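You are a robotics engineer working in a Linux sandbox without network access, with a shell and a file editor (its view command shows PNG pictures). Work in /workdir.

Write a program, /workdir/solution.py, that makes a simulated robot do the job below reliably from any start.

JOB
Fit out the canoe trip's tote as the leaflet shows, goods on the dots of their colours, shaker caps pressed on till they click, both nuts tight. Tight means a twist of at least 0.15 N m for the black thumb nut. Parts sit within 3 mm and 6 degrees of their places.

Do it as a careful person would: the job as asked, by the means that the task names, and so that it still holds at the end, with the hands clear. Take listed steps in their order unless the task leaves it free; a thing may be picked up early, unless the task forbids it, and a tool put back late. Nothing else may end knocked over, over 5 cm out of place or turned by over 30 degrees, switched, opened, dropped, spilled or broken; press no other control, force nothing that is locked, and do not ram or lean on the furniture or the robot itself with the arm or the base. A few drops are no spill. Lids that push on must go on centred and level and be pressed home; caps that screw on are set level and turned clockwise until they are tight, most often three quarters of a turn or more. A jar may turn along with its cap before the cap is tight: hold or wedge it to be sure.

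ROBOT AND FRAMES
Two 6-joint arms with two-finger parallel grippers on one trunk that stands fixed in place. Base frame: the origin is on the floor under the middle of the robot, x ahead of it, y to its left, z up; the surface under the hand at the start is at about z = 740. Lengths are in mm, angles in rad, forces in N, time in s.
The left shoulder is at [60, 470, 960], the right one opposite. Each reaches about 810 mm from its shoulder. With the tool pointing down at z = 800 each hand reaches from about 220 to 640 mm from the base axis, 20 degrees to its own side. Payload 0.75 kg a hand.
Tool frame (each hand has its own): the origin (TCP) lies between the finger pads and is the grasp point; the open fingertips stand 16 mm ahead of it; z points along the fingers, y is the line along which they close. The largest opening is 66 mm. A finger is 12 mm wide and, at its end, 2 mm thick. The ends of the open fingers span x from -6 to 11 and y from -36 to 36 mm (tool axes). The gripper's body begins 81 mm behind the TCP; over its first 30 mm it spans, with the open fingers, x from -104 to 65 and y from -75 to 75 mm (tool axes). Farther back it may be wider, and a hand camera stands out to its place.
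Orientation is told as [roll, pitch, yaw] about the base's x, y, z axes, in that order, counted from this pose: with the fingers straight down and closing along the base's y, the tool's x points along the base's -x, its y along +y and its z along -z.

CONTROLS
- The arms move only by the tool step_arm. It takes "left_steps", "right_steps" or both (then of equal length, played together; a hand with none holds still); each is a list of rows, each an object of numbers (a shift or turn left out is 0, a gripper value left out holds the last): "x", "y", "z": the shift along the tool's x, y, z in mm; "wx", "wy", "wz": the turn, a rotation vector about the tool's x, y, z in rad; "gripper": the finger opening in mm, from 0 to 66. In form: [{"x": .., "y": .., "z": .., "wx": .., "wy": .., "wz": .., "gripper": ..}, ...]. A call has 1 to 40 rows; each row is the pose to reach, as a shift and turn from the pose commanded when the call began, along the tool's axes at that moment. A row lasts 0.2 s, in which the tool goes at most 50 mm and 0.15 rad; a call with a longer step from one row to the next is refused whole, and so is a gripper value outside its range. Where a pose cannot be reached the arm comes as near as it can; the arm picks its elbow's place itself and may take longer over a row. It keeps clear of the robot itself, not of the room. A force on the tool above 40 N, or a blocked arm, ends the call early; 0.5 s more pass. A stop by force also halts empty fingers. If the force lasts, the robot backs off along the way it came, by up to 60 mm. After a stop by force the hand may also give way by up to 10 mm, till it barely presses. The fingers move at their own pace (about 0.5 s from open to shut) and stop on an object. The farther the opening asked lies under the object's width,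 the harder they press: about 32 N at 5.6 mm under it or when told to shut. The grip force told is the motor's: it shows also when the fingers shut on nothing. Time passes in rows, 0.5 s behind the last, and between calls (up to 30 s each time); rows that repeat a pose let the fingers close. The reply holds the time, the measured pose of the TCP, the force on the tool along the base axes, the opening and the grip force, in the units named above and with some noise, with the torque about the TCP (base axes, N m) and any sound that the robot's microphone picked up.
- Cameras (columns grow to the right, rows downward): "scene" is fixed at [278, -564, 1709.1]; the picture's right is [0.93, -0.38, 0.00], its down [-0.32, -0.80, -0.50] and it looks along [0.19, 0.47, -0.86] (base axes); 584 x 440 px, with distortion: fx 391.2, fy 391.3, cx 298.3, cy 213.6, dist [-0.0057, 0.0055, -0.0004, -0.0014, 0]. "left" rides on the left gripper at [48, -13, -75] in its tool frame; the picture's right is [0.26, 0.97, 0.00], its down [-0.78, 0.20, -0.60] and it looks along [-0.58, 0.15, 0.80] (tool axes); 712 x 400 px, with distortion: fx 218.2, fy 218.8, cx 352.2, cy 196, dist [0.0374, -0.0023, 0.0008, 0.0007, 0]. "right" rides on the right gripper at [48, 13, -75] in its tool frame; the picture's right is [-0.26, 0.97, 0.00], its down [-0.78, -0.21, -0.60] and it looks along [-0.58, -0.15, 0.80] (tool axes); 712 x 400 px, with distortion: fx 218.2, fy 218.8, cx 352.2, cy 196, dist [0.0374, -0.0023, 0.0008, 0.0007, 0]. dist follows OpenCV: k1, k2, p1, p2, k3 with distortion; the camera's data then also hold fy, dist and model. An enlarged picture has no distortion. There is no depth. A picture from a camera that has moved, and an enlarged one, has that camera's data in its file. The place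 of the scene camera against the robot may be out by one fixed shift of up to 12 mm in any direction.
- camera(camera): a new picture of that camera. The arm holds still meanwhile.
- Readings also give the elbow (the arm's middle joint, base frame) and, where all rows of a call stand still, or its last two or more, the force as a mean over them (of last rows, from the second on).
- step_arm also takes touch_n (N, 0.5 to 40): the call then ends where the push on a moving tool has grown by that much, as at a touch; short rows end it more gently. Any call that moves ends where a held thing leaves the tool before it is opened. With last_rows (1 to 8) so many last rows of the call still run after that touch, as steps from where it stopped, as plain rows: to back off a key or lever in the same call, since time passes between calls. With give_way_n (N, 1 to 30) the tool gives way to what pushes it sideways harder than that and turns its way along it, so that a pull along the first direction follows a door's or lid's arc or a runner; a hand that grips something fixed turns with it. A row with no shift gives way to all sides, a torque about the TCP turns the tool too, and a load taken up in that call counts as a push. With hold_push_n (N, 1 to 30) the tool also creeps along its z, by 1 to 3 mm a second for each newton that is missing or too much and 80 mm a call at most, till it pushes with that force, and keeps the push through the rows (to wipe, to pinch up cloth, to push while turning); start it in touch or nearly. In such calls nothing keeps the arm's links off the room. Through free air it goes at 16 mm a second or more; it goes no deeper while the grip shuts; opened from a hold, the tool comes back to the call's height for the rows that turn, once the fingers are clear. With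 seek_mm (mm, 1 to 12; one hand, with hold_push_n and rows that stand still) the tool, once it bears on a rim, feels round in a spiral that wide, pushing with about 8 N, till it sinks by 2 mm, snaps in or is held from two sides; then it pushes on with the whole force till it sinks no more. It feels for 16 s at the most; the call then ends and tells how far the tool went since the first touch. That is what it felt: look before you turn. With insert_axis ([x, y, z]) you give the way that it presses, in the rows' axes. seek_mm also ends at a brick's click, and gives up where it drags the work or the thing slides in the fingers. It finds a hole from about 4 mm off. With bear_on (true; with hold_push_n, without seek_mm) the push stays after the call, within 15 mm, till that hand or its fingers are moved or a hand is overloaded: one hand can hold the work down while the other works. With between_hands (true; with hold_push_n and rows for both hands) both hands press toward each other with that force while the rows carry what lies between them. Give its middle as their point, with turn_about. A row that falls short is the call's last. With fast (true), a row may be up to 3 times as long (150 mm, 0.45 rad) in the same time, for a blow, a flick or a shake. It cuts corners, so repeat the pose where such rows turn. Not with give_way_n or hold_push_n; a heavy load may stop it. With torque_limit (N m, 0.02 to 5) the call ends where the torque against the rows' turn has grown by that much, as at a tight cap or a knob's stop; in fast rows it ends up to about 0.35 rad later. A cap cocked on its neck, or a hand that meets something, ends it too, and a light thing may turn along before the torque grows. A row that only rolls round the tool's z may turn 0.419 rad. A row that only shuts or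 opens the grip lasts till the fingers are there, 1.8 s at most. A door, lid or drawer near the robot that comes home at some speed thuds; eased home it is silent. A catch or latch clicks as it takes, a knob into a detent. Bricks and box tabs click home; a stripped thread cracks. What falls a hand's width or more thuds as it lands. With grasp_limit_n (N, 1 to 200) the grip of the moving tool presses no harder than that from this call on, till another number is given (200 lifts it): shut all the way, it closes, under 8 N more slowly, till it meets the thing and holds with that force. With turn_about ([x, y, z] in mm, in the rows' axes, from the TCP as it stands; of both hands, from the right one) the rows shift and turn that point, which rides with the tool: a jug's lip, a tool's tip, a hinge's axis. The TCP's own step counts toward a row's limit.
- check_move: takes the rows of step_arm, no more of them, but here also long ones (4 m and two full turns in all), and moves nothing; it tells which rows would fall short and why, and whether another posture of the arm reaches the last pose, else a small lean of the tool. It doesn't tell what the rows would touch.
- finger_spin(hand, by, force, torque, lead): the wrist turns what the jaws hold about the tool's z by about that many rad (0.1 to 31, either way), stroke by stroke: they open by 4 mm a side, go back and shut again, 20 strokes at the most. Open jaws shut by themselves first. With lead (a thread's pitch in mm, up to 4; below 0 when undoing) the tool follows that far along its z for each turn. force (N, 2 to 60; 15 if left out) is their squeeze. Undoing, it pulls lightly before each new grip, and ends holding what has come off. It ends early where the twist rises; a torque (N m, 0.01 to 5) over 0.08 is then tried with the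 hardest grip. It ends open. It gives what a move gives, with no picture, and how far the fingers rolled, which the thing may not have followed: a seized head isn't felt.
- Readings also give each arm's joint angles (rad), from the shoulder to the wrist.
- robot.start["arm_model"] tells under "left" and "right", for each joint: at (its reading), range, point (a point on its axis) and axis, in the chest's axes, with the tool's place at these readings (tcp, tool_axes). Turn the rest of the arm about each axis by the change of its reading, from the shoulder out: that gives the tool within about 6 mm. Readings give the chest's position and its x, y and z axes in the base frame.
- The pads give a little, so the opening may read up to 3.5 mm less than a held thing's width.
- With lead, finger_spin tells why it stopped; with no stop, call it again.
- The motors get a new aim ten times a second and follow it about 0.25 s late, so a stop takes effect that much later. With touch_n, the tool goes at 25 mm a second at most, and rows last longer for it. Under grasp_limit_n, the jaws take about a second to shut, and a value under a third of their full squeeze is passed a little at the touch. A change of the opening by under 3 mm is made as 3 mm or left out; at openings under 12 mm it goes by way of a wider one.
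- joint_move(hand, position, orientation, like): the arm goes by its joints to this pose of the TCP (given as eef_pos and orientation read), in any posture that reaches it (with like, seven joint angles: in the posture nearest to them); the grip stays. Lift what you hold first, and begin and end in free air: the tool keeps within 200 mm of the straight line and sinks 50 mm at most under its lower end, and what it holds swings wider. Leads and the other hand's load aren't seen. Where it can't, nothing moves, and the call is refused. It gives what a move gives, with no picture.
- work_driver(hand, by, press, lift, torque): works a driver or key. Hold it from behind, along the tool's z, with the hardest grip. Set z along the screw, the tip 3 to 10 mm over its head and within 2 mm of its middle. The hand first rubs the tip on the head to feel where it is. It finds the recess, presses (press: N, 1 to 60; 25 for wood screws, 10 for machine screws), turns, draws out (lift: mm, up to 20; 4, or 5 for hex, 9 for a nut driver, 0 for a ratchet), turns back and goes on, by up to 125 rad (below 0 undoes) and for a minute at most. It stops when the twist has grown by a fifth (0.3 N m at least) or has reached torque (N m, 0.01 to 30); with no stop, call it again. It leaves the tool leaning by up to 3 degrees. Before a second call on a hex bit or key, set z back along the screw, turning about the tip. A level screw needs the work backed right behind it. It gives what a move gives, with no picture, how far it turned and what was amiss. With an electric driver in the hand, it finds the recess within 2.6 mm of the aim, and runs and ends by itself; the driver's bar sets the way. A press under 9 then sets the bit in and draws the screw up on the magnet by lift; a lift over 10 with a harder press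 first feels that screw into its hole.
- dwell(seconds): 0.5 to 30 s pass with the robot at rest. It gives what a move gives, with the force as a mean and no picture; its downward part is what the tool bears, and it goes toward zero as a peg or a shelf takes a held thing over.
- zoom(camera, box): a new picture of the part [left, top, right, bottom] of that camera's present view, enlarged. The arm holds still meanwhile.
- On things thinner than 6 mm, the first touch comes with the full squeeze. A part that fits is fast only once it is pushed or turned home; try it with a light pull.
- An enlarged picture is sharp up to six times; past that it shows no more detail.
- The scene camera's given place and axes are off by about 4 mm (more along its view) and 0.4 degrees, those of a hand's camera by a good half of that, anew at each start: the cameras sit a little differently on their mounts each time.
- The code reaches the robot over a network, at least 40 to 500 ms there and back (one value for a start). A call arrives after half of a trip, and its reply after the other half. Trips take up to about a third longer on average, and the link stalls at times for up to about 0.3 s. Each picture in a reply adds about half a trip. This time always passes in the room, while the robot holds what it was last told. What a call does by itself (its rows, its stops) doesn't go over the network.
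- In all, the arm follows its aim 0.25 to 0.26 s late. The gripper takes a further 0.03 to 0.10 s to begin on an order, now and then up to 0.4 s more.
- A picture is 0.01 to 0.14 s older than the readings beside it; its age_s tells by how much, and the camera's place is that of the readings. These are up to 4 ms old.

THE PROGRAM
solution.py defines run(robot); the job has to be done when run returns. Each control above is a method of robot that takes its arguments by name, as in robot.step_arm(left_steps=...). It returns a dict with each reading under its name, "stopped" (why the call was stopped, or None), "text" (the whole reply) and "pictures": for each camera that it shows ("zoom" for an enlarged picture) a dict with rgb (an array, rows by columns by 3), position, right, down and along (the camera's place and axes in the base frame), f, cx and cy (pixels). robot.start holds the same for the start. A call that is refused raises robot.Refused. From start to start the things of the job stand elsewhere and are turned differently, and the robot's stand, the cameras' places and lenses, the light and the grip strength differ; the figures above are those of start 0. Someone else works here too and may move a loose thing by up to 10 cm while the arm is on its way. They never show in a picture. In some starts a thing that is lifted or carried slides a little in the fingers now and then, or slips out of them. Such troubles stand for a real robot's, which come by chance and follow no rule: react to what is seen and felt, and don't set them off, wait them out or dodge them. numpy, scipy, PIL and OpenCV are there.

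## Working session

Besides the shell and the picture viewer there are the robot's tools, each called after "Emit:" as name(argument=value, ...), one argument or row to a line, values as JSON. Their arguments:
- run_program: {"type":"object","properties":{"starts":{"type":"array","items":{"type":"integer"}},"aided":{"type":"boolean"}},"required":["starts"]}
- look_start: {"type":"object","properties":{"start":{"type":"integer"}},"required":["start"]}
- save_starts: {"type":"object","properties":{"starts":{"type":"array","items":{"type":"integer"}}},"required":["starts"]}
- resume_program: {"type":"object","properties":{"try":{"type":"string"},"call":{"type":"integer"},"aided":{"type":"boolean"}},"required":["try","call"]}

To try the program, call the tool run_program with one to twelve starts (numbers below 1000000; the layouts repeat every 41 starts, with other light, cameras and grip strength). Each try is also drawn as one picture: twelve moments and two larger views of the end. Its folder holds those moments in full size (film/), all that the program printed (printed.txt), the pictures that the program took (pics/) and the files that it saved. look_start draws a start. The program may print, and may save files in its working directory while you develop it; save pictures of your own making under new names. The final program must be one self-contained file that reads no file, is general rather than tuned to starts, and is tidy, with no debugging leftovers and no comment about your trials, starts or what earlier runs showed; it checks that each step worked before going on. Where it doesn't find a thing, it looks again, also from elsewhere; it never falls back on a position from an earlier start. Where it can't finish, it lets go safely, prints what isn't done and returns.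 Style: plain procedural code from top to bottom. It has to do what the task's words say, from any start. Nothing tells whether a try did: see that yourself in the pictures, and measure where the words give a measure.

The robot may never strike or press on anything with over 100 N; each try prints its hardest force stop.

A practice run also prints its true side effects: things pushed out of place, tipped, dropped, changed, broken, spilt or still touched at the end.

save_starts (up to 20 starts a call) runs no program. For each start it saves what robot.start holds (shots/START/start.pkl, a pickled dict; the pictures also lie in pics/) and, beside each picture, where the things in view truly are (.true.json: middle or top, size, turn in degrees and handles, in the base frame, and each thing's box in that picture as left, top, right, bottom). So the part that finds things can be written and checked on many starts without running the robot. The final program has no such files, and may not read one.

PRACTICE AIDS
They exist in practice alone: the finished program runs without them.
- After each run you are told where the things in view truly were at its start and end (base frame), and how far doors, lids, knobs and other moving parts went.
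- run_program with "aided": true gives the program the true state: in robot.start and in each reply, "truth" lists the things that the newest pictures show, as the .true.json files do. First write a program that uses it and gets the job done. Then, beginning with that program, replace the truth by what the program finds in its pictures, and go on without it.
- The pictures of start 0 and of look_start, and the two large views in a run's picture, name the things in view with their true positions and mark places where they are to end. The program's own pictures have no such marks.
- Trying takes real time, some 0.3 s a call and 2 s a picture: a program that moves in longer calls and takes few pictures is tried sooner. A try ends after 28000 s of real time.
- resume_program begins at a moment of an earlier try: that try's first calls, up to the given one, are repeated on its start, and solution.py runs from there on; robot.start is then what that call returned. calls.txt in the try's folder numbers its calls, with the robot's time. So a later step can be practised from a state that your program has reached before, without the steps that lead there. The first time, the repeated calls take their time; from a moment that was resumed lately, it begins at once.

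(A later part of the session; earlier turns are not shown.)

```bash
cd /workdir/dev; cat src/10_arrange.py
```

```text
# ---------------------------------------------------------------- bringing the tote within reach

LOW = ("bar", "cap", "nut")


def off_tote(points, W):
    """How far the points stay from the tote at W, seen from above."""
    x, y, _ = np.abs(apply(inverse(W), points)).T
    return np.minimum(np.hypot(np.maximum(x - 139.5, 0), np.maximum(y - 73.5, 0)),
                      np.hypot(np.maximum(x - 153.5, 0), np.maximum(y - 13, 0))).min()


def in_the_way(thing, P, stops, spare=0.0):
    """Whether the thing at P would be touched by the tote on its way, or lie too near it for the hand in the end."""
    points = apply(P, skin_of(thing))
    return (any(off_tote(points, W) < 14 + spare for W in stops[1:])
            or thing["kind"] in LOW and off_tote([P[:3, 3]], stops[-1]) < 66 + spare)


def stops_to(W):
    return [between(named("tote")[0]["pose"], W, t) for t in np.linspace(0, 1, 8)]


def blockers_of(stops):
    return [thing for thing in loose_things() if in_the_way(thing, thing["pose"], stops)]


def drag_grip(stops):
    """The hand and the grip on a long wall with which the tote can be slid through the stops, or None."""
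    tote = named("tote")[0]
    solids = solids_of(all_but(THINGS, tote, *blockers_of(stops)))
    choices = [(lean, x, y, turn) for lean in np.radians(range(-30, 31, 10)) for x in (-95, -45, -20, 20, 45, 95)
               for y in (-68.5, 68.5) for turn in (0.0, math.pi)]
    for lean, x, y, turn in sorted(choices, key=lambda choice: choice[0] ** 2 + (choice[1] / 250) ** 2):
        grip = flat(x, y, turn, 0.0) @ grip_at(0, 40, lean)
        if gap(apply(grip, skin_of({"kind": "left palm"})), solids_of([dict(tote, pose=np.eye(4))])) < 8:
            continue
        for hand in HANDS:
            tools = [W @ grip for W in stops]
            tools = [shifted(tools[0], 60 * UP), *tools, shifted(tools[-1], 60 * UP)]
            path = [joints_for(hand, T, 0.08) for T in tools]
            if (all(q is not None for q in path) and np.abs(np.diff(path, axis=0)).max() < 0.8
                    and all(min(room_for(arm_parts(hand, q, 30.0)[:3], solids), off_base(hand, q)) > 8 for q in path)):
                return hand, grip
    return None


def work_cost(W, sources, limit):
    """How awkward the hardest steps would be with the tote a little beyond W; more than limit if they can't be done."""
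    tote = dict(named("tote")[0], pose=shifted(W, (6, 0, 0)))
    goods = [{"kind": kind, "pose": tote["pose"] @ pose(dot)} for (kind, *_), dot in zip(GOODS.values(), DOTS)]
    around_it = [tote] + named("leaflet")
    jobs = [("nut", flat(x, 0, 0, POST + 16)) for x in (-STUD_X, STUD_X)]
    jobs += [("short divider", flat(-np.sign(W[1, 0]) * PITCH, 0, math.pi / 2, FLOOR)),
             ("long divider", flat(0, 0, 0, FLOOR))]
    targets = [seat_site({"kind": kind}, tote, seat, around_it) for kind, seat in jobs + [("bar", flat(0, 0, 0, POST))]]
    targets += [seat_site(good, tote, pose(dot), around_it + goods)
                for good, dot in zip(goods, DOTS) if dot[1] * W[0, 1] > 0]
    total = 0.0
    for target in targets:
        plan = best_carry(sources.get(target["thing"]["kind"], target), target, limit - total)
        if plan is None:
            return limit + 1
        total += plan["cost"]
    return total


def work_place():
    """The pose for the tote that makes the job easiest, counting the trouble of getting it there."""
    now, edge_x = named("tote")[0]["pose"], named("table")[0]["pose"][0, 3]
    square = math.copysign(math.pi / 2, yaw_of(now))
    fixed = np.vstack([apply(thing["pose"], skin_of(thing))
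                       for thing in named("rack") + named("leaflet") + named("long divider")])
    sources = {name: source_of(named(name)[0]) for name in ("long divider", "short divider")}
    places = [flat(edge_x + x, y, square + turn) for x in range(95, 270, 20) for y in range(-70, 111, 20)
              for turn in np.radians((0, -12, -24, 12))]
    choices = [(0.4 * len(blockers_of(stops_to(now))), now)]
    for W in places:
        studs = apply(W, [(-STUD_X, 0, 0), (STUD_X, 0, 0)])
        if (max(min(np.linalg.norm((stud - SHOULDER[hand])[:2]) for hand in HANDS) for stud in studs) < 550
                and on_table(apply(W, skin_of({"kind": "tote"})), 15, 430)):
            stops = stops_to(W)
            if all(off_tote(fixed, stop) > 10 for stop in stops[2:]):
                choices.append((0.5 + 0.4 * len(blockers_of(stops)) + np.linalg.norm(W[:3, 3] - now[:3, 3]) / 1000, W))
    limit, best = 9.0, None
    for bother, W in sorted(choices, key=lambda choice: choice[0] + np.linalg.norm(choice[1][:2, 3] - (390, 50)) / 100):
        cost = bother + work_cost(W, sources, limit - bother) if bother < limit else limit
        if cost < limit and (W is now or drag_grip(stops_to(W))):
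            limit, best = cost, W
    if best is None:
        raise Trouble("there is no place for the tote where the hands reach all of it")
    dbg('work place', len(choices), limit, best[:2, 3], math.degrees(yaw_of(best)), best is now)  #DBG
    return best


def aside_plan(thing, stops, neighbours):
    """The best carry of a thing to a free spot out of the tote's way and far from the neighbours."""
    source, among = source_of(thing), [dict(named("tote")[0], pose=stops[-1])]
    target = seat_site(thing, among[0], flat(0, 0, z=POST), among)
    spots = [P for P in free_spots(thing) if not in_the_way(thing, P, stops, 8.0)
             and all(np.linalg.norm(P[:3, 3] - other["pose"][:3, 3]) > 250 for other in neighbours)]
    spots.sort(key=lambda P: np.linalg.norm(P[:3, 3] - thing["pose"][:3, 3])
               + 5 * min(beyond(hand, P) for hand in HANDS))
    best, limit = None, 6.0
    for number, P in enumerate(spots[:80]):
        spot = site(thing, P, None)
        plan = best_carry(source, spot, limit - 0.02 * number)
        onward = plan and (best_carry(spot, target, limit - plan["cost"]) if thing["kind"] == "bar" else {"cost": 0.0})
        if onward:
            best, limit = plan, plan["cost"] + onward["cost"] + 0.02 * number
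    if best is None:
        raise Trouble(f"there is no room to put the {thing['name']} aside")
    return best


def move_aside(thing, stops, *neighbours):
    plan = aside_plan(thing, stops, neighbours)
    dbg('aside', thing['name'], plan['hand'], plan['cost'], six(plan['grip']), six(plan['to']['pose']))  #DBG
    take(thing, plan)
    set_down(plan["hand"], plan["to"]["pose"], None)


def drag_tote(W):
    """Slide the tote over the table to W by one of its long walls."""
    tote = named("tote")[0]
    found = drag_grip(stops_to(W))
    if found is None:
        raise Trouble("no hand can slide the tote")
    hand, grip = found
    dbg('drag', hand, six(grip))  #DBG
    grasp(tote, hand, grip, 30.0, 60.0, 10.0)
    path = [posture(hand, over(hand, stop, 1.5)) for stop in stops_to(W)]
    went = sweep(hand, path, 8.0) and sweep(hand, path[-1:], 4.0) and sweep(hand, path[-1:], 4.0)
    level(tote)
    dbg('   dragged to', six(inverse(W) @ tote['pose']), ARMS[hand]['force'])  #DBG
    let_go(hand, 36.0, 60.0)
    if not went:
        raise Trouble("the tote doesn't slide")
    watch(hand, apply(tote["pose"], DOTS), 0 * UP)
    view = snap(hand, corners_of(tote))
    which, places = find_dots(view, tote["pose"][:3, 3], 50, yaw_of(tote["pose"]) + np.radians(range(-24, 25, 4)))
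    if len(which) >= 4:
        tote["pose"] = laid_on(DOTS[which], places)
    fit_standing([view], tote)
    dbg('   is at', six(inverse(W) @ tote['pose']))  #DBG


def arrange():
    """Bring the tote to where the hands reach all of it, and move aside what is in its way."""
    tote, W = named("tote")[0], work_place()
    for _ in range(10):
        goal = tote["pose"] if off_by(tote, W, [(-STUD_X, 0, 0), (STUD_X, 0, 0)])[0] < 10 else W
        blockers = blockers_of(stops_to(goal))
        hemmed = next((thing for thing in blockers if not can_take(thing)), None)
        if hemmed:
            side = apply(inverse(tote["pose"]), hemmed["pose"][:3, 3])[1]
            goal = tote["pose"] @ pose((0, -math.copysign(20, side), 0))
            blockers = [thing for thing in blockers_of(stops_to(goal)) if off_tote(corners_of(thing), goal) < 6]
        if blockers:
            move_aside(blockers[0], stops_to(goal))
        elif goal is tote["pose"]:
            return
        else:
            drag_tote(goal)


# ---------------------------------------------------------------- bringing loose things within reach

def tip_grip(thing, hand):
    """The grip with the very fingertips that comes least short of a far thing's middle, and by how much."""
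    place = source_of(thing)
    for short in range(10):
        for lean in np.radians(range(50, 70)):
            grip = pose((-short, 0, HOLDS[thing["kind"]][1][-1]), pointing_down(0.0, lean)) @ pose((-3, 0, -16))
            q = joints_for(hand, thing["pose"] @ grip)
            if q is not None and room_at(place, hand, q) > 4.5:
                return grip, short
    raise Trouble(f"no hand can reach the {thing['name']}")


def draw_nearer(thing):
    """Pinch a thing at the end of the arm's reach, and draw it in just over the table."""
    hand, place = nearest_hand(thing["pose"]), source_of(thing)
    out = outward(hand, thing["pose"])
    thing["pose"] = flat(*thing["pose"][:2, 3], out)
    stands = [joints_for(hand, thing["pose"] @ grip_at(-back, HOLDS[thing["kind"]][3] + 25, 1.05))
              for back in range(0, 60, 5)]
    if all(q is None for q in stands):
        raise Trouble(f"no hand can reach the {thing['name']}")
    travel(hand, next(q for q in stands if q is not None))
    fit_standing([snap(hand, corners_of(thing), 15)], thing, 4.0)
    grip, short = tip_grip(thing, hand)
    dbg('tip grip', short, six(grip), thing['pose'][:3, 3])  #DBG
    grasp(thing, hand, grip, OPEN, place["rise"], math.sqrt(HOLDS[thing["kind"]][2] ** 2 - 4 * short ** 2))
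    P = thing["pose"]
    thing["home"] = (P, None)
    for _ in range(9):
        nearer = shifted(P, -5 * heading(out))
        if (gap(apply(nearer, skin_of(thing)), place["finger solids"]) > 6
                and all(joints_for(hand, over(hand, nearer, height), -0.06) is not None for height in (-2, 6))):
            P = nearer
    lift(hand, 6)
    sweep(hand, [posture(hand, over(hand, P, 6))], 5.0)
    lower(hand, P, -2, 3.0)
    leave(hand, P, None)


def look_closely(thing):
    """Look at a thing that has fallen from near, to tell its top from its foot and whether it is askew."""
    hand, middle = nearest_hand(thing["pose"]), middle_of(thing)
    park(OTHER[hand])
    points = apply(middle, 1.3 * (skin_of(thing)[::7] - HOLDS[thing["kind"]][3] / 2 * UP)) + 3 * UP
    watch(hand, points, middle[:3, 1] if "divider" in thing["kind"] else UP, 200.0)
    views = [snap(hand, corners_of(thing), 40)]
    starts, tries = [thing["pose"]] + [upside_down(thing)] * (thing["kind"] != "bar"), []
    if thing["name"] in GOODS and lies(thing):
        forget(thing)
        starts = [either_way(thing, thing["pose"], views)[1]]
        THINGS.append(thing)
    for thing["pose"] in starts:
        share, count = fit_askew(views, thing, 2.0)
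        tries.append(((share - 0.3) * count, share, thing["pose"]))
        dbg('    closely', thing['name'], share, count, six(thing['pose']))  #DBG
    _, share, thing["pose"] = max(tries, key=lambda entry: entry[0])
    if share < 0.4:
        raise Trouble(f"the {thing['name']} isn't where it seemed to be")
    thing["askew"] = "divider" in thing["kind"] or tilt_of(thing["pose"]) > 0.06 or thing["pose"][2, 3] > TABLE + 4


def pick_up(thing):
    """Lift a thing that lies askew, in whatever grip a hand can get on it; returns that hand."""
    for _ in range(4):
        plan = pick_plan(thing)
        if plan:
            hand, grip, opening, width = plan
            dbg('pick up', thing['name'], hand, six(grip), width, six(thing['pose'] @ grip))  #DBG
            grasp(thing, hand, grip, opening, APPROACH, width)
            lift(hand, 60)
            return hand
        make_way(thing)
    raise Trouble(f"no hand gets at the {thing['name']}")


def set_right():
    """Stand up again what has fallen over; a divider goes from where it lies right to its place."""
    for thing in loose_things():
        if thing.get("askew"):
            look_closely(thing)
        if thing.get("askew") and "divider" not in thing["kind"]:
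            put_back(pick_up(thing))


def make_way(thing):
    """Where no hand can carry a thing: lay the bar elsewhere, move a neighbour aside, or draw the thing nearer."""
    stops = stops_to(named("tote")[0]["pose"])
    if can_take(thing):
        if thing["kind"] != "bar":
            raise Trouble(f"no hand can bring the {thing['name']} to its place")
        return move_aside(thing, stops)
    for other in all_but(loose_things(), thing):
        near = np.linalg.norm(other["pose"][:3, 3] - thing["pose"][:3, 3]) < 250
        if near and not other.get("askew") and can_take(other) and can_take(thing, other):
            return move_aside(other, stops, thing)
    if thing["kind"] not in ROUND or thing.get("on") or thing.get("askew"):
        raise Trouble(f"no hand can reach the {thing['name']}")
    draw_nearer(thing)


def fetch(thing, base, seat):
    """Bring the thing into a hand that can take it to its seat; returns that hand and the seat as turned for it."""
    if thing.get("askew"):
        hand, P, _ = bring_round(pick_up(thing), [seat_site(thing, base, seat)])
        return hand, inverse(base["pose"]) @ P
    for _ in range(7):
        target = seat_site(thing, base, seat)
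        plan = next_carry(thing, target)
        if plan is None:
            make_way(thing)
            continue
        dbg('plan', thing['name'], plan['hand'], plan['cost'], 180 - math.degrees(tilt_of(plan['grip'])), plan['onto'] is not target, plan['to']['pose'][:3, 3])  #DBG
        turned = inverse(base["pose"]) @ plan["to"]["pose"]
        take(thing, plan)
        if plan["onto"] is target:
            return plan["hand"], turned
        set_down(plan["hand"], plan["to"]["pose"], plan["onto"]["base"])
    raise Trouble(f"the {thing['name']} doesn't get to its place")
```

```bash
cd /workdir/dev; cat src/11_steps.py
```

```text
# ---------------------------------------------------------------- the steps of the leaflet

STROKE = 2.3


def slot_in(thing, seat, half, mouths):
    """Lower a divider or the bar into its guides, which begin at the heights mouths, while the other hand watches."""
    tote, (*_, width, top, high) = named("tote")[0], HOLDS[thing["kind"]]
    hand, seat = fetch(thing, tote, seat)
    P, ends = tote["pose"] @ seat, [(-half, 0, 0), (half, 0, 0)]
    turns = (0.3, -0.3, 0.0) if thing["kind"] == "long divider" else (0.0,)
    turn = next((turn for turn in turns
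                 if joints_for(hand, over(hand, P @ pose(axes=rot_z(turn)), high), -0.05) is not None), 0.0)
    travel(hand, posture(hand, over(hand, P @ pose(axes=rot_z(turn)), high)))
    marks = apply(P, [(x, 0, z) for x in np.linspace(-half - 10, half + 10, 5) for z in (mouths[-1] + 3, high + top)])
    watch(OTHER[hand], marks, P[:3, 1])

    def look():
        check_held([snap(hand, np.vstack([around(tote["pose"] @ seat, 70, 60), around(tote["pose"], 70, 60),
                                          corners_of(thing)])),
                    snap(OTHER[hand], marks, 25)], hand, tote)
        dbg('    at', off_by(thing, tote["pose"] @ seat, ends))  #DBG
        return tote["pose"] @ seat

    def slides_home():
        height = mouths[-1] - 7
        while height > 0 and off_by(thing, look(), ends)[1] < height + 4.5:
            height = height - 13 if height > 16 else -3
            lower(hand, tote["pose"] @ seat, height, 2.0)
        if height < 0 and off_by(thing, tote["pose"] @ seat)[1] > 2:
            press(hand, apply(tool(hand), (0, 0, 10)), [10])
        return height < 0 and max(off_by(thing, look(), ends)) < 2.5

    if turn:
        glide(hand, over(hand, look(), high))
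    for _ in range(6):
        glide(hand, over(hand, look(), high))
        if all(enter(hand, tote["pose"] @ seat, mouth, ends) for mouth in mouths) and slides_home():
            let_go(hand, width + 8, 40)
            thing.update(on=tote, pose=tote["pose"] @ seat)
            return
        lift(hand, high - off_by(thing, tote["pose"] @ seat)[1])
    raise Trouble(f"the {thing['name']} doesn't go in")


def put_long_divider():
    slot_in(named("long divider")[0], flat(0, 0, z=FLOOR), 133.8, [WALL - FLOOR])


def put_short_divider(number):
    """The short dividers go in from the right to the left."""
    x = (number - 1) * PITCH * np.sign(named("tote")[0]["pose"][1, 0])
    waiting = [thing for thing in named("short divider") if thing["on"] is not named("tote")[0]]
    divider = max(waiting, key=lambda thing: (can_take(thing), not thing["on"]))
    slot_in(divider, flat(x, 0, math.pi / 2, FLOOR), 67.9, [60.0, WALL - FLOOR])


def dot_of(good):
    return pose(DOTS[list(GOODS).index(good["name"])])


def sits_on_dot(hand, good, within):
    """Look at a thing in the tote, from elsewhere if it doesn't show well; returns whether it stands on its dot."""
    tote = named("tote")[0]
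    open_wide(hand)
    for attempt in range(2):
        if attempt or np.linalg.norm(tool(hand)[:3, 3] - good["pose"][:3, 3]) > 220:
            watch(hand, around(good["pose"], 25, 90) + 50 * UP, UP, 220.0 - 30 * attempt)
        views = [snap(hand, around(good["pose"], 60, 110))]
        fit_standing(views, tote)
        if fit_rider(views, good) >= 0.4:
            dbg('  on dot', good['name'], off_by(good, tote['pose'] @ dot_of(good))[0])  #DBG
            return off_by(good, tote["pose"] @ dot_of(good))[0] < within
    good["on"] = None
    raise Trouble(f"the {good['name']} doesn't show in the tote")


def put_good(name):
    """Stand one of the goods on its dot, and set it right as long as the picture shows it off."""
    tote, good = named("tote")[0], named(name)[0]
    for within in (1.5, 1.6, 1.9, 2.1):
        hand, seat = fetch(good, tote, dot_of(good))
        travel(hand, posture(hand, over(hand, tote["pose"] @ seat, 72)))
        check_held([snap(hand, np.vstack([around(tote["pose"] @ seat, 60, 60), corners_of(good)]))], hand, tote)
        P = tote["pose"] @ seat
        glide(hand, over(hand, P, 68))
        glide(hand, over(hand, P, 15), 10.0)
        stand(hand, P, 1.1)
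        leave(hand, P, tote)
        if sits_on_dot(hand, good, within):
            return
    raise Trouble(f"the {name} doesn't stay on its dot")


def put_cap(name):
    """Set the nearest cap on a shaker and press it till it snaps."""
    tote, shaker = named("tote")[0], named(name)[0]
    if shaker["kind"] == "capped shaker":
        return put_good(name)
    cap = min(named("cap"), key=lambda cap: np.linalg.norm(cap["pose"][:2, 3] - (250, 0)))
    hand, seat = fetch(cap, shaker, pose((0, 0, 76)))
    travel(hand, posture(hand, over(hand, shaker["pose"] @ seat, 35)))
    for _ in range(4):
        views = [snap(hand, np.vstack([around(shaker["pose"] @ seat, 60, 10), corners_of(cap)]))]
        check_held(views, hand, tote)
        fit_rider(views, shaker)
        P = shaker["pose"] @ seat
        glide(hand, over(hand, P, 23))
        hover(hand, P, 10, [(0, 0, 0)], 0.6)
        if lower(hand, P, -1, 3.0) < 5 and press(hand, cap["pose"][:3, 3], (14, 18, 22, 26, 30)):
            break
        glide(hand, over(hand, P, 35))
    else:
        raise Trouble(f"the cap doesn't snap onto the {name}")
    forget(cap)
    shaker.update({"kind": "capped shaker", "in hand": cap["in hand"] @ pose(-75 * UP), "home": (shaker["pose"], tote)})
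    ARMS[hand]["held"] = shaker
    P = pose(apply(tote["pose"], dot_of(shaker)[:3, 3]), P[:3, :3])
    stand(hand, P, 1.1)
    leave(hand, P, tote)
    if not sits_on_dot(hand, shaker, 1.6):
        put_good(name)


def check_goods():
    """Before the bar shuts them in, look at all goods once more and set right any that has left its dot."""
    for good in sorted((named(name)[0] for name in GOODS), key=lambda good: good["pose"][1, 3]):
        hand = nearest_hand(good["pose"])
        park(OTHER[hand])
        if not good["on"] or not sits_on_dot(hand, good, 2.1):
            put_good(good["name"])


def put_bar():
    slot_in(named("bar")[0], flat(0, 0, z=POST), STUD_X, [STUD - POST])


def twist(hand):
    """The torque with which the hand turns clockwise, friction included."""
    return -ARMS[hand]["torque"] @ tool(hand)[:3, 2]


def tighten(hand, idle):
    """Turn on in small steps, far enough for the pads to bite on the nut's facets; returns the highest twist."""
    twists = [0.0]
    while len(twists) < 15 and twists[-1] < 0.28 and SIDE[hand] * ARMS[hand]["aim"][5] > -2.85:
        roll(hand, 0.05, 0.03)
        twists.append(twist(hand) - idle)
    dbg('    twists', np.array(twists[1:]), idle)  #DBG
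    return max(twists)


def stroke(hand):
    """How far the wrist may still turn clockwise in this stroke."""
    return STROKE + SIDE[hand] * ARMS[hand]["aim"][5]


def turn_nut(hand, idles):
    """Turn the nut in the fingers through a stroke with the wrist alone; returns whether it got tight."""
    while stroke(hand) > 0.1:
        went = roll(hand, min(stroke(hand), 1.7), 0.15, torque_limit=0.1)
        dbg('    turned', stroke(hand), went, twist(hand), apply(tool(hand), (0, 0, 10)) - STATE['P'][:3, 3], ARMS[hand]['width'])  #DBG
        if ARMS[hand]["width"] < 22:
            return False
        if went and twist(hand) < np.median(idles) + 0.08:
            idles.append(twist(hand))
        else:
            highest = tighten(hand, np.median(idles))
            if highest > 0.13:
                return highest > 0.21
    return False


def stud_seat(side):
    """The seat of the nut on the left (1) or right (-1) stud."""
    return flat(side * STUD_X * np.sign(named("tote")[0]["pose"][1, 0]), 0, z=POST + 16)


def start_nut(side):
    """Set a nut on a stud and give it a first turn, so that the thread holds it."""
    tote = named("tote")[0]
    nut = max((nut for nut in named("nut") if "side" not in nut), key=lambda nut: side * nut["pose"][1, 3])
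    hand, seat = fetch(nut, tote, stud_seat(side))
    seat = seat @ pose(axes=rot_z(STROKE - SIDE[hand] * posture(hand, over(hand, tote["pose"] @ seat, 30))[5]))
    for _ in range(4):
        T = over(hand, tote["pose"] @ seat, 30)
        aside = joints_for(hand, T @ pose((-28, 0, 0)))
        travel(hand, posture(hand, T) if aside is None else aside)
        check_held([snap(hand, np.vstack([around(tote["pose"] @ seat, 45, 10), corners_of(nut)]))], hand, tote)
        P = tote["pose"] @ seat
        glide(hand, over(hand, P, 25))
        hover(hand, P, 11, [(0, 0, 0)], 0.5)
        lower(hand, P, 2.5, 3.0)
        roll(hand, stroke(hand), 0.15)
        shows = fit_held([snap(hand, np.vstack([around(P, 45, 10), corners_of(nut)]))], hand, tote) >= 0.4
        aside, height = off_by(nut, tote["pose"] @ seat)
        dbg('  started', aside, height)  #DBG
        if shows and aside < 1.8 and height < 7.5:
            let_go(hand, 40, 30)
            nut.update(on=tote, side=side, pose=tote["pose"] @ seat @ pose(height * UP))
            return
        roll(hand, stroke(hand) - 2 * STROKE, 0.3)
        lift(hand, 20)
    raise Trouble("the nut doesn't start on its stud")


def nut_height(hand, nut, seat):
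    """Look at a nut on its stud; returns how high it stands over its seat."""
    tote = named("tote")[0]
    open_wide(hand)
    views = [snap(hand, around(tote["pose"] @ seat, 45, 22))]
    fit_standing(views, tote)
    nut["pose"] = tote["pose"] @ seat @ pose(off_by(nut, tote["pose"] @ seat)[1] * UP)
    share = overall(fit(views, [nut], [loose(nut, (0.5, 0.5, 2.5))]))
    dbg('  nut height', share, apply(inverse(tote["pose"] @ seat), nut["pose"][:3, 3]))  #DBG
    if share < 0.35:
        raise Trouble("the nut doesn't show on its stud")
    return off_by(nut, tote["pose"] @ seat)[1]


def tighten_nut(side):
    """Run a nut down stroke by stroke; the fingers stay over the bar, and go up while the wrist turns back."""
    tote, seat = named("tote")[0], stud_seat(side)
    nut = next(nut for nut in named("nut") if nut.get("side") == side)
    hand = nearest_hand(nut["pose"])
    travel(hand, posture(hand, pose(apply(tote["pose"] @ seat, 50 * UP), pointing_down(outward(hand, nut["pose"])))))
    idles, tight = [0.07], 0
    for _ in range(14):
        roll(hand, stroke(hand) - STROKE - 2.75, 0.4)
        height = nut_height(hand, nut, seat)
        place = apply(tote["pose"] @ seat, (22.5 + 0.7 * height) * UP)
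        STATE['P'] = tote["pose"] @ seat  #DBG
        settle(hand, pose(place, pointing_down(yaw_of(tool(hand)) + math.pi)), [(0, 0, 10)], 1.0)
        close_on(hand, 27.3)
        tight = tight + 1 if turn_nut(hand, idles) else 0
        let_go(hand, OPEN, 25)
        if tight >= 2 and nut_height(hand, nut, seat) < 2.5:
            return
    raise Trouble("the nut doesn't get tight")


# ---------------------------------------------------------------- the job

def steps():
    """The steps in the leaflet's order, as (what it is for, function, arguments)."""
    inner_first = sorted(GOODS, key=lambda name: (-GOODS[name][2], abs(GOODS[name][1])))
    return ([("the tote's place", arrange, ()), ("the long divider", put_long_divider, ())]
            + [(f"short divider {number + 1}", put_short_divider, (number,)) for number in range(3)]
            + [(f"the {name}", put_good, (name,)) for name in inner_first]
            + [(f"the {name}'s cap", put_cap, (name,)) for name in inner_first[4:]]
            + [("the check of the goods", check_goods, ()), ("the bar", put_bar, ())]
            + [(f"{doing} the {name} nut", step, (SIDE[name],))
               for doing, step in (("starting", start_nut), ("tightening", tighten_nut)) for name in HANDS[::-1]])


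def carry_out(step, arguments):
    """Do a step; after a mishap, look where everything is, stand up what has fallen over, and do it again."""
    for attempt in range(6):
        try:
            if attempt:
                free_hands()
                find_again()
                set_right()
            return step(*arguments)
        except (Trouble, STATE["robot"].Refused) as trouble:
            print(f"Mishap: {trouble}.")
            dbg('TROUBLE', trouble, [f.name for f in traceback.extract_tb(trouble.__traceback__)]); keep(f'trouble{STATE["calls"] - 1}')  #DBG
    raise Trouble("a step keeps failing")


def run(robot):
    wake(robot)
    to_do = steps()
    try:
        find_tote_and_calibrate()
        find_all()
        while to_do:
            keep(f'k{len(steps()) - len(to_do)}')  #DBG
            carry_out(*to_do[0][1:])
            to_do.pop(0)
    except Exception as trouble:
        dbg(traceback.format_exc()[-900:])  #DBG
        print(f"Stopped: {trouble}. Not done: " + ", ".join(name for name, *_ in to_do) + ".")
    try:
        free_hands()
    except Exception as trouble:
        dbg(traceback.format_exc()[-900:])  #DBG
        print(f"The hands aren't drawn back: {trouble}.")
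```

```bash
cd /workdir/dev; cat src/08_plan.py; sed -n 1,120p src/03_shapes.py
```

```text
# ---------------------------------------------------------------- choosing grips

# For each kind: the places along it and the heights at which the fingers may pinch it, its width there, its top,
# and how high over its seat in the tote it is clear of all around.
HOLDS = {
    "long divider": ((-46, -33, -20, 20, 33, 46), (42,), 5.0, 60.0, 58.0),
    "short divider": ((-44, -36, -28, -21, 21, 28, 36, 44), (42, 49), 5.0, 60.0, 75.0),
    "bar": ((-80, -50, -25, 0, 25, 50, 80), (9.5,), 24.0, 16.0, 41.0),
    "flask": ((0,), (66, 76), 48.6, 114.0, 72.0),
    "tin": ((0,), (66, 76), 46.6, 95.0, 72.0),
    "shaker": ((0,), (60, 67), 47.8, 84.0, 72.0),
    "capped shaker": ((0,), (60, 67, 80), 47.8, 89.0, 72.0),
    "cap": ((0,), (10,), 47.6, 14.0, 35.0),
    "nut": ((0,), (11,), 27.3, 14.4, 30.0),
}
LEANS = np.radians([0, 6, 12, 18, 24, 30, 36, 42, 48, 51, 54, 57, 60, 63, 66])
APPROACH = 55.0


def grip_at(x, z, lean, aside=1.5, cant=0.0):
    """The tool's pose in a thing's frame when the ends of the fingers pinch the point (x, 0, z)."""
    return pose((x, 0, z), rot_x(cant) @ pointing_down(0.0, lean)) @ pose((-aside, 0, -10))


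def grips_of(kind):
    """The ways to hold an upright thing, with their costs, the best first; the bar may be held canted."""
    places, heights = HOLDS[kind][:2]
    grips = []
    for lean, x, z in itertools.product(np.unique([-LEANS, LEANS]), places, heights):
        for cant in (0.0, -0.2, 0.2) if kind == "bar" and abs(lean) < 0.5 else (0.0,):
            low = max(z, 2.0 + 6.5 * math.cos(lean) + 7 * abs(math.sin(lean))) + 12 * abs(cant)
            cost = (lean / 0.6) ** 2 + (x / 90) ** 2 + abs(z - heights[0]) / 100
            grips.append((cost + 10 * abs(cant), grip_at(x, low, lean, 0.0 if kind == "nut" else 1.5, cant)))
    return sorted(grips, key=lambda grip: grip[0])


def turns_of(kind):
    """The turns about its own axis after which a thing looks the same."""
    return [pose(axes=rot_z(turn)) for turn in np.radians(range(0, 360, 10 if kind in ROUND else 180))]


def site(thing, P, base, among=None):
    """A place on the table or on a base where a thing is taken or left; the fingers go straight up and down by rise."""
    _, heights, width, top, high = HOLDS[thing["kind"]]
    snug = base is not None and base["kind"] != "rack"
    others = all_but(among or THINGS, thing)
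    return {"thing": thing, "pose": P, "base": base, "stances": {}, "level": [],
            "opening": min(OPEN, width + (7 if snug else 20 if thing["kind"] in ROUND else 12)),
            "rise": high if snug else max(30.0, top - heights[0] + 22),
            "solids": solids_of(others), "finger solids": solids_of(all_but(others, *named("table")))}


def source_of(thing):
    return site(thing, thing["pose"], thing.get("on"))


def seat_site(thing, base, seat, among=None):
    """The place where a thing is to end; it has to get there in a hand that isn't canted, a nut in an upright one."""
    return dict(site(thing, base["pose"] @ seat, base, among), level=[0, 1] if thing["kind"] == "nut" else [1])


def room_at(place, hand, q):
    parts = arm_parts(hand, q, place["opening"])
    room = min(room_for(parts[2:3], place["solids"]), off_base(hand, q) - 4)
    return room if room < 0 else min(room, room_for(parts[:2], place["finger solids"]) + 2.5)


def strain(q, room):
    """The cost of a posture with a twisted wrist, with a low shoulder, or with little room around the hand."""
    return 0.08 * max(0.0, 11 - room) + 0.02 * q[5] ** 2 + 0.03 * q[3] ** 2 + 10 * max(0.0, q[1] - 1.13)


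def stances(place, hand, grip):
    """The turns of the thing about its axis at which the hand can work at the place with this grip, with costs."""
    key = hand, grip.tobytes()
    if key not in place["stances"]:
        found = place["stances"][key] = []
        fit_to_work = grip[2, 2] < -0.3 and (np.abs(grip[2, place["level"]]) < 0.08).all()
        for turn in turns_of(place["thing"]["kind"]) if fit_to_work else ():
            P = place["pose"] @ turn
            T = P @ grip
            if np.linalg.norm(apply(T, (0, 0, -WRIST_TO_TCP)) - SHOULDER[hand]) > 620:
                continue
            q, top = joints_for(hand, T, 0.08), joints_for(hand, shifted(T, place["rise"] * UP), 0.02)
            room = -1 if q is None or top is None or np.abs(q - top).max() > 0.9 else room_at(place, hand, q)
            if room > 4.5:
                found.append({"cost": strain(q, room) + 2 * max(0.0, 0.62 - top[2]), "pose": P, "q": q})
    return place["stances"][key]


def best_carry(source, target, limit=9.0, hands=HANDS):
    """The best hand, grip and stances for carrying a thing from one place to another; None if there is none."""
    best = None
    for cost, grip in grips_of(source["thing"]["kind"]):
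        for hand in hands:
            if cost < limit and stances(source, hand, grip):
                for b in stances(target, hand, grip):
                    for a in stances(source, hand, grip):
                        total = cost + a["cost"] + b["cost"] + 0.03 * (a["q"][5] - b["q"][5]) ** 2
                        if total < limit:
                            limit = total
                            best = {"cost": total, "hand": hand, "grip": grip, "from": a, "to": b, "onto": target}
    return best


def any_grips(kind):
    """All ways to pinch a thing, with their costs and the width between the fingers.

    Besides the usual ones they come from any side; wooden things may be held across their height, by the fingertips.
    """
    _, heights, width, top, _ = HOLDS[kind]
    grips = [(cost, grip, width) for cost, grip in grips_of(kind)]
    places = np.linspace(-1, 1, 12) * (SPANS[kind][0] - 12) if kind in SPANS else (0,)
    for lean, x in itertools.product(np.radians(range(-180, 180, 12)), places):
        cost = 4 + (x / 70) ** 2
        grips += [(cost + z / 40, grip_at(x, z, lean), width) for z in (top - heights[0], top / 2, heights[0])]
        for bite, face in itertools.product((2.0, 5.0), (-1, 1)) if kind in SPANS and abs(lean) < 1 else ():
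            across = grip_at(x, 6.5 * math.cos(lean) + 7 * abs(math.sin(lean)) - bite, lean)
            grips.append((cost + 3 / bite, pose(top / 2 * UP, rot_x(face * math.pi / 2)) @ across, top))
    return grips


def pick_plan(thing, among=None):
    """The best hand and grip for a thing that lies askew, with the opening and the width; None if there is none."""
    place, turns, choices = site(thing, thing["pose"], None, among), turns_of(thing["kind"]), []
    for cost, grip, width in any_grips(thing["kind"]):
        for turn in turns:
            T = thing["pose"] @ turn @ grip
            if T[2, 2] < -0.4:
                choices.append((cost + 2 * math.acos(max(-1, -T[2, 2])) ** 2 + 3 * T[2, 1] ** 2, turn @ grip, width))
    best, limit, itself = None, 11.0, solids_of([thing])
    for (cost, grip, width), hand in itertools.product(sorted(choices, key=lambda choice: choice[0]), HANDS):
        T, place["opening"] = thing["pose"] @ grip, min(OPEN, width + 14)
        path = [joints_for(hand, T @ pose((0, 0, -back)), 0.03) for back in (0, 25, APPROACH)] if cost < limit else []
        if path and all(q is not None for q in path):
            *tips, palm = hand_parts(hand, T, place["opening"])
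            if (min(apply(tip["pose"], skin_of(tip))[:, 2].min() for tip in tips) > TABLE
                    and room_for([palm], itself) > 8):
                room = min(room_at(place, hand, q) for q in path)
                if room > 4 and cost + strain(path[0], room) < limit:
                    best, limit = (hand, grip, place["opening"], width), cost + strain(path[0], room)
    return best


def can_take(thing, *without):
    """Whether a hand can lift the thing from where it is, if need be with some others gone."""
    among = all_but(THINGS, *without)
    place = site(thing, thing["pose"], thing.get("on"), among)
    return (pick_plan(thing, among) if thing.get("askew") else best_carry(place, place)) is not None


def free_spots(thing):
    """Poses on the table where the thing would stand well clear of all others."""
    table, skin_points = named("table")[0]["pose"], skin_of(thing)
    yaws, room = ((0.0,), 24) if thing["kind"] in ROUND else (np.radians(range(0, 180, 30)), 16)
    solids = solids_of(all_but(THINGS, thing, *named("table")))
    spots = [table @ flat(x, y, yaw, 0.0) for x in range(45, 420, 25) for y in range(-575, 576, 25) for yaw in yaws]
    return [flat(*P[:2, 3], yaw_of(P)) for P in spots
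            if on_table(apply(P, skin_points), 15, 430) and gap(apply(P, skin_points), solids) > room]


def perches():
    """Flat tops in the tote, on which a cap or a nut may wait for the other hand."""
    tops = {"capped shaker": (0,), "tin": (0,), "bar": (-50, 0, 50)}
    return [pose(apply(rider["pose"], (x, 0, HOLDS[rider["kind"]][3])))
            for rider in riders_of(named("tote")[0]) for x in tops.get(rider["kind"], ())]


def on_table(points, near, far):
    """Whether the points lie over the table, between these distances from its front edge."""
    x, y, _ = apply(inverse(named("table")[0]["pose"]), points).T
    return x.min() > near and x.max() < far and np.abs(y).max() < 625


def meeting(giver, own, grip):
    """The posture, high over the table, in which a hand best offers what it holds to the other's grip; or None."""
    rng, taker, choices = np.random.default_rng(6), OTHER[giver], []
    for _ in range(1500):
        axes = Rotation.from_quat(rng.normal(size=4)).as_matrix()
        P = pose(rng.uniform((330, -90, 1000), (480, 90, 1100)), axes) @ pose(-(own[:3, 3] + grip[:3, 3]) / 2)
        qs = [joints_for(hand, P @ hold @ pose((0, 0, -back)), 0.15)
              for hand, hold in ((giver, own), (taker, grip)) for back in (0, APPROACH)]
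        if all(q is not None for q in qs):
            choices.append((sum((q - (0.7, 0.3, 1.3, 0, 1.2, 0)) ** 2 @ (0.3, 1, 1, 1, 2, 0.15) for q in qs), qs))
    solids = solids_of(all_but(THINGS, ARMS[giver]["held"]))
    for _, (offer, _, take_it, come) in sorted(choices, key=lambda choice: choice[0])[:60]:
        giving = moving_parts(giver, offer)
        taking = [part for q in (take_it, come) for part in arm_parts(taker, q, OPEN)[2:]]
        if (min(room_for(giving + taking, solids), off_base(giver, offer), off_base(taker, come)) > 22
                and room_for(taking, solids_of(giving[2:4])) > 10):
            return offer
    return None


def exchange_plan(giver, places):
    """The other hand's grip on what a hand holds, if possible one fit for one of the places, and where they meet."""
    thing, taker = ARMS[giver]["held"], OTHER[giver]
    own, opening = inverse(thing["in hand"]), min(OPEN, HOLDS[thing["kind"]][2] + 18)
    solids = solids_of(hand_parts(giver, own, ARMS[giver]["width"])
                       + fingers(own, min(OPEN, ARMS[giver]["width"] + 14)))
    choices = []
    for cost, grip in grips_of(thing["kind"]):
        for turn in turns_of(thing["kind"]):
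            *tips, palm = hand_parts(taker, turn @ grip, opening)
            room = min(room_for(tips, solids) + 6, room_for([palm], solids))
            if room > 12:
                choices.append((cost + 0.15 * (FAR - room), grip, turn))
    choices.sort(key=lambda choice: choice[0])
    suited = (choice for choice in choices if any(stances(place, taker, choice[1]) for place in places))
    for _, grip, turn in itertools.chain(itertools.islice(suited, 10), choices[:10]):
        offer = meeting(giver, own, turn @ grip)
        if offer is not None and route(giver, ARMS[giver]["aim"], offer):
            return turn @ grip, opening, offer
    raise Trouble(f"the hands find no way to pass the {thing['name']} between them")


def nearest_hand(P):
    return "left" if P[1, 3] > 0 else "right"


def beyond(hand, P):
    """How far a place lies outside the ring in which the hand works upright."""
    distance = np.linalg.norm((P[:3, 3] - SHOULDER[hand])[:2])
    return max(0.0, distance - 555, 330 - distance)


def relay(source, spots, target, hand, limit):
    """The best carry to one of the first spots from which the hand can lift the thing and go on to any target."""
    best, tried = None, []
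    for P in spots:
        if len(tried) < 12 and all(np.linalg.norm(P[:3, 3] - other[:3, 3]) > 45 for other in tried):
            tried.append(P)
            spot = site(source["thing"], P, named("tote")[0] if P[2, 3] > TABLE + WALL else None)
            onward = best_carry(spot, target or spot, limit, [hand])
            there = onward and best_carry(source, spot, (limit - onward["cost"]) / 0.6)
            if there:
                limit, best = 0.6 * there["cost"] + onward["cost"], there
    return best


def next_carry(thing, target):
    """The next carry toward a place: right to it, or to a spot on the table from which the hands manage better."""
    source = source_of(thing)
    direct, first, second = best_carry(source, target), best_carry(source, source), best_carry(target, target)
    if (thing["kind"] not in ROUND or not first or not second
            or direct and direct["cost"] < 0.6 * first["cost"] + second["cost"] + 1):
        return direct
    slack = beyond(first["hand"], source["pose"])
    spots = free_spots(thing) + (perches() if thing["kind"] in ("cap", "nut") else [])
    spots.sort(key=lambda P: 2 * beyond(second["hand"], P) + max(0.0, beyond(first["hand"], P) - slack)
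               + 0.1 * np.linalg.norm(P[:3, 3] - source["pose"][:3, 3]))
    shared = sorted(spots, key=lambda P: sum(beyond(hand, P) ** 2 for hand in HANDS))
    return (relay(source, spots, target, second["hand"], direct["cost"] - 0.8 if direct else 9.0) or direct
            or relay(source, shared, None, second["hand"], 9.0))


# ---------------------------------------------------------------- shapes
# A shape holds convex solids (as planes), points on its sharp edges with their directions, and barrels:
# round parts (one end, its radius, the other end, its radius) whose outline depends on the view.

PLANES = 20
FLOOR = 9.0
WALL = 52.0
POST = 150.0
STUD = 176.0
STUD_X = 146.5
PITCH = 66.0
DOT_RADIUS = 16.75
RACK_ROWS = (0.0, 40.0, 80.0, 120.0)
GOODS = {
    "oil flask": ("flask", -1.5, 0.5, (0.09, 0.08, -0.56)),
    "syrup flask": ("flask", -0.5, 0.5, (0.01, -0.41, -0.69)),
    "soap flask": ("flask", 0.5, 0.5, (-0.90, -0.32, 0.37)),
    "match tin": ("tin", 1.5, 0.5, (-0.28, -0.10, 0.23)),
    "salt shaker": ("shaker", -1.5, -0.5, (0.32, 0.49, 0.74)),
    "pepper shaker": ("shaker", -0.5, -0.5, (-0.87, -0.71, -0.40)),
    "cinnamon shaker": ("shaker", 0.5, -0.5, (-0.23, -0.51, -0.54)),
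    "chili shaker": ("shaker", 1.5, -0.5, (-0.01, -0.83, -0.67)),
}
DOTS = np.array([(column * PITCH, row * PITCH, FLOOR) for _, column, row, _ in GOODS.values()])
DOT_TINTS = np.array([tint for *_, tint in GOODS.values()])


def hull(corners):
    corners = np.asarray(corners, float)
    planes = ConvexHull(corners).equations
    planes = planes[np.unique(np.round(planes * (200, 200, 200, 5)), axis=0, return_index=True)[1]]
    assert len(planes) <= PLANES, len(planes)  #DBG
    middle = (corners.min(0) + corners.max(0)) / 2
    return np.resize(planes, (PLANES, 4)), middle, np.linalg.norm(corners - middle, axis=1).max(), corners


def block(xs, ys, zs):
    return hull([(x, y, z) for x in xs for y in ys for z in zs])


def drum(x, y, z0, r0, z1, r1):
    turns = np.arange(16) * math.pi / 8
    return hull([(x + r * math.cos(a), y + r * math.sin(a), z) for z, r in ((z0, r0), (z1, r1)) for a in turns])


def edge(*corners):
    rows = []
    for a, b in zip(np.array(corners, float), np.array(corners[1:], float)):
        length = np.linalg.norm(b - a)
        count = max(1, round(length))
        rows += [np.concatenate([a + (b - a) * (i + 0.5) / count, (b - a) / length]) for i in range(count)]
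    return np.array(rows)


def ring(x, y, z, radius):
    a = np.linspace(0, 2 * math.pi, max(12, round(2 * math.pi * radius)), endpoint=False)
    return np.column_stack([x + radius * np.cos(a), y + radius * np.sin(a), 0 * a + z, -np.sin(a), np.cos(a), 0 * a])


def shape(solids, edges=(), barrels=()):
    planes, middles, radii, corners = zip(*solids)
    return {"planes": np.array(planes), "middles": np.array(middles), "radii": np.array(radii), "corners": corners,
            "barrels": list(barrels), "edges": np.vstack(list(edges) + [np.zeros((0, 6))])}


def tote_shape():
    solids = [block((-139.5, 139.5), (-73.5, 73.5), (0, FLOOR))]
    edges = [ring(x, y, z + 0.2, DOT_RADIUS) for x, y, z in DOTS] + [edge((-129.5, -68.5, WALL), (129.5, -68.5, WALL))]
    barrels = []
    for s in (-1, 1):
        solids += [block((-139.5, 139.5), (63.5 * s, 73.5 * s), (0, WALL)),
                   block((129.5 * s, 139.5 * s), (-73.5, 73.5), (0, WALL)),
                   hull([(s * STUD_X + u * a, v * b, z) for u in (-1, 1) for v in (-1, 1)
                         for a, b in ((7, 11.8), (5.8, 13)) for z in (4, POST)]),
                   drum(s * STUD_X, 0, POST, 3, STUD, 3)]
        barrels += [((s * STUD_X, 0, POST + 2), 2.9, (s * STUD_X, 0, STUD - 2), 2.9)]
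        barrels += [((s * STUD_X + u, v, WALL + 10), 2, (s * STUD_X + u, v, POST - 4), 2)
                    for u in (-5, 5) for v in (-11, 11)]
        edges += [edge((-139, 73.5 * s, WALL), (139, 73.5 * s, WALL))]
        for x in (-PITCH, 0, PITCH):
            for u in (-1, 1):
                edges += [edge((x + 4.3 * u, 63.5 * s, WALL), (x + 4.3 * u, 68.5 * s, WALL)),
                          edge((x + 2.9 * u, 63.5 * s, FLOOR + 10), (x + 2.9 * u, 63.5 * s, WALL - 4))]
        for a, b in ((-129.5, -70.3), (-61.7, -4.3), (4.3, 61.7), (70.3, 129.5)):
            edges += [edge((a, 63.5 * s, WALL), (b, 63.5 * s, WALL))]
        for v in (-1, 1):
            edges += [edge((129.5 * s, 63.5 * v, WALL), (129.5 * s, 4.3 * v, WALL), (134.5 * s, 4.3 * v, WALL)),
                      edge((139.5 * s, 73 * v, WALL), (139.5 * s, 15 * v, WALL)),
                      edge((129.5 * s, 2.9 * v, FLOOR + 10), (129.5 * s, 2.9 * v, WALL - 4))]
    return shape(solids, edges, barrels)


def turned_shape(profile, rings):
    """A round thing, from the (height, radius) corners of its profile and those that show as rings."""
    parts = [(z0, r0, z1, r1) for (z0, r0), (z1, r1) in zip(profile, profile[1:]) if z1 > z0]
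    return shape([drum(0, 0, *part) for part in parts], [ring(0, 0, z, r) for z, r in rings],
                 [((0, 0, z0), r0, (0, 0, z1), r1) for z0, r0, z1, r1 in parts if z1 - z0 > 8])


def divider_shape(half, slots, mouth):
    """A divider whose slots open toward its top (mouth 1) or its foot (mouth -1)."""
    open_z, root_z, shut_z = 30 + 29.8 * mouth, 30 - 0.5 * mouth, 30 - 29.8 * mouth
    ends = [-half] + [x + d for x in slots for d in (-2.9, 2.9)] + [half]
    solids = [block((-half, half), (-2.5, 2.5), (shut_z, root_z))]
    solids += [block(span, (-2.5, 2.5), (shut_z, open_z)) for span in zip(ends[::2], ends[1::2])]
    edges = [edge((x, -2.5, 59.8), (x, 2.5, 59.8)) for x in (-half, half)]
    for y in (-2.5, 2.5):
        edges += [edge((-half + 2, y, shut_z), (half - 2, y, shut_z))]
        edges += [edge((a + 2, y, open_z), (b - 2, y, open_z)) for a, b in zip(ends[::2], ends[1::2])]
        edges += [edge((x, y, 2), (x, y, 59.8)) for x in (-half, half)]
        edges += [edge((x, y, root_z), (x, y, open_z - 2 * mouth)) for x in ends[1:-1]]
    return shape(solids, edges)


def bar_shape():
    solids = [hull([(x, s * y, 8 + t * z)
                    for x in (-136, 136) for s in (-1, 1) for t in (-1, 1) for y, z in ((11.7, 4.7), (8.7, 7.7))])]
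    barrels = [((-130, y, z), 4.7, (130, y, z), 4.7) for y in (-7, 7) for z in (5, 11)]
    edges = []
    for x in (-STUD_X, STUD_X):
```

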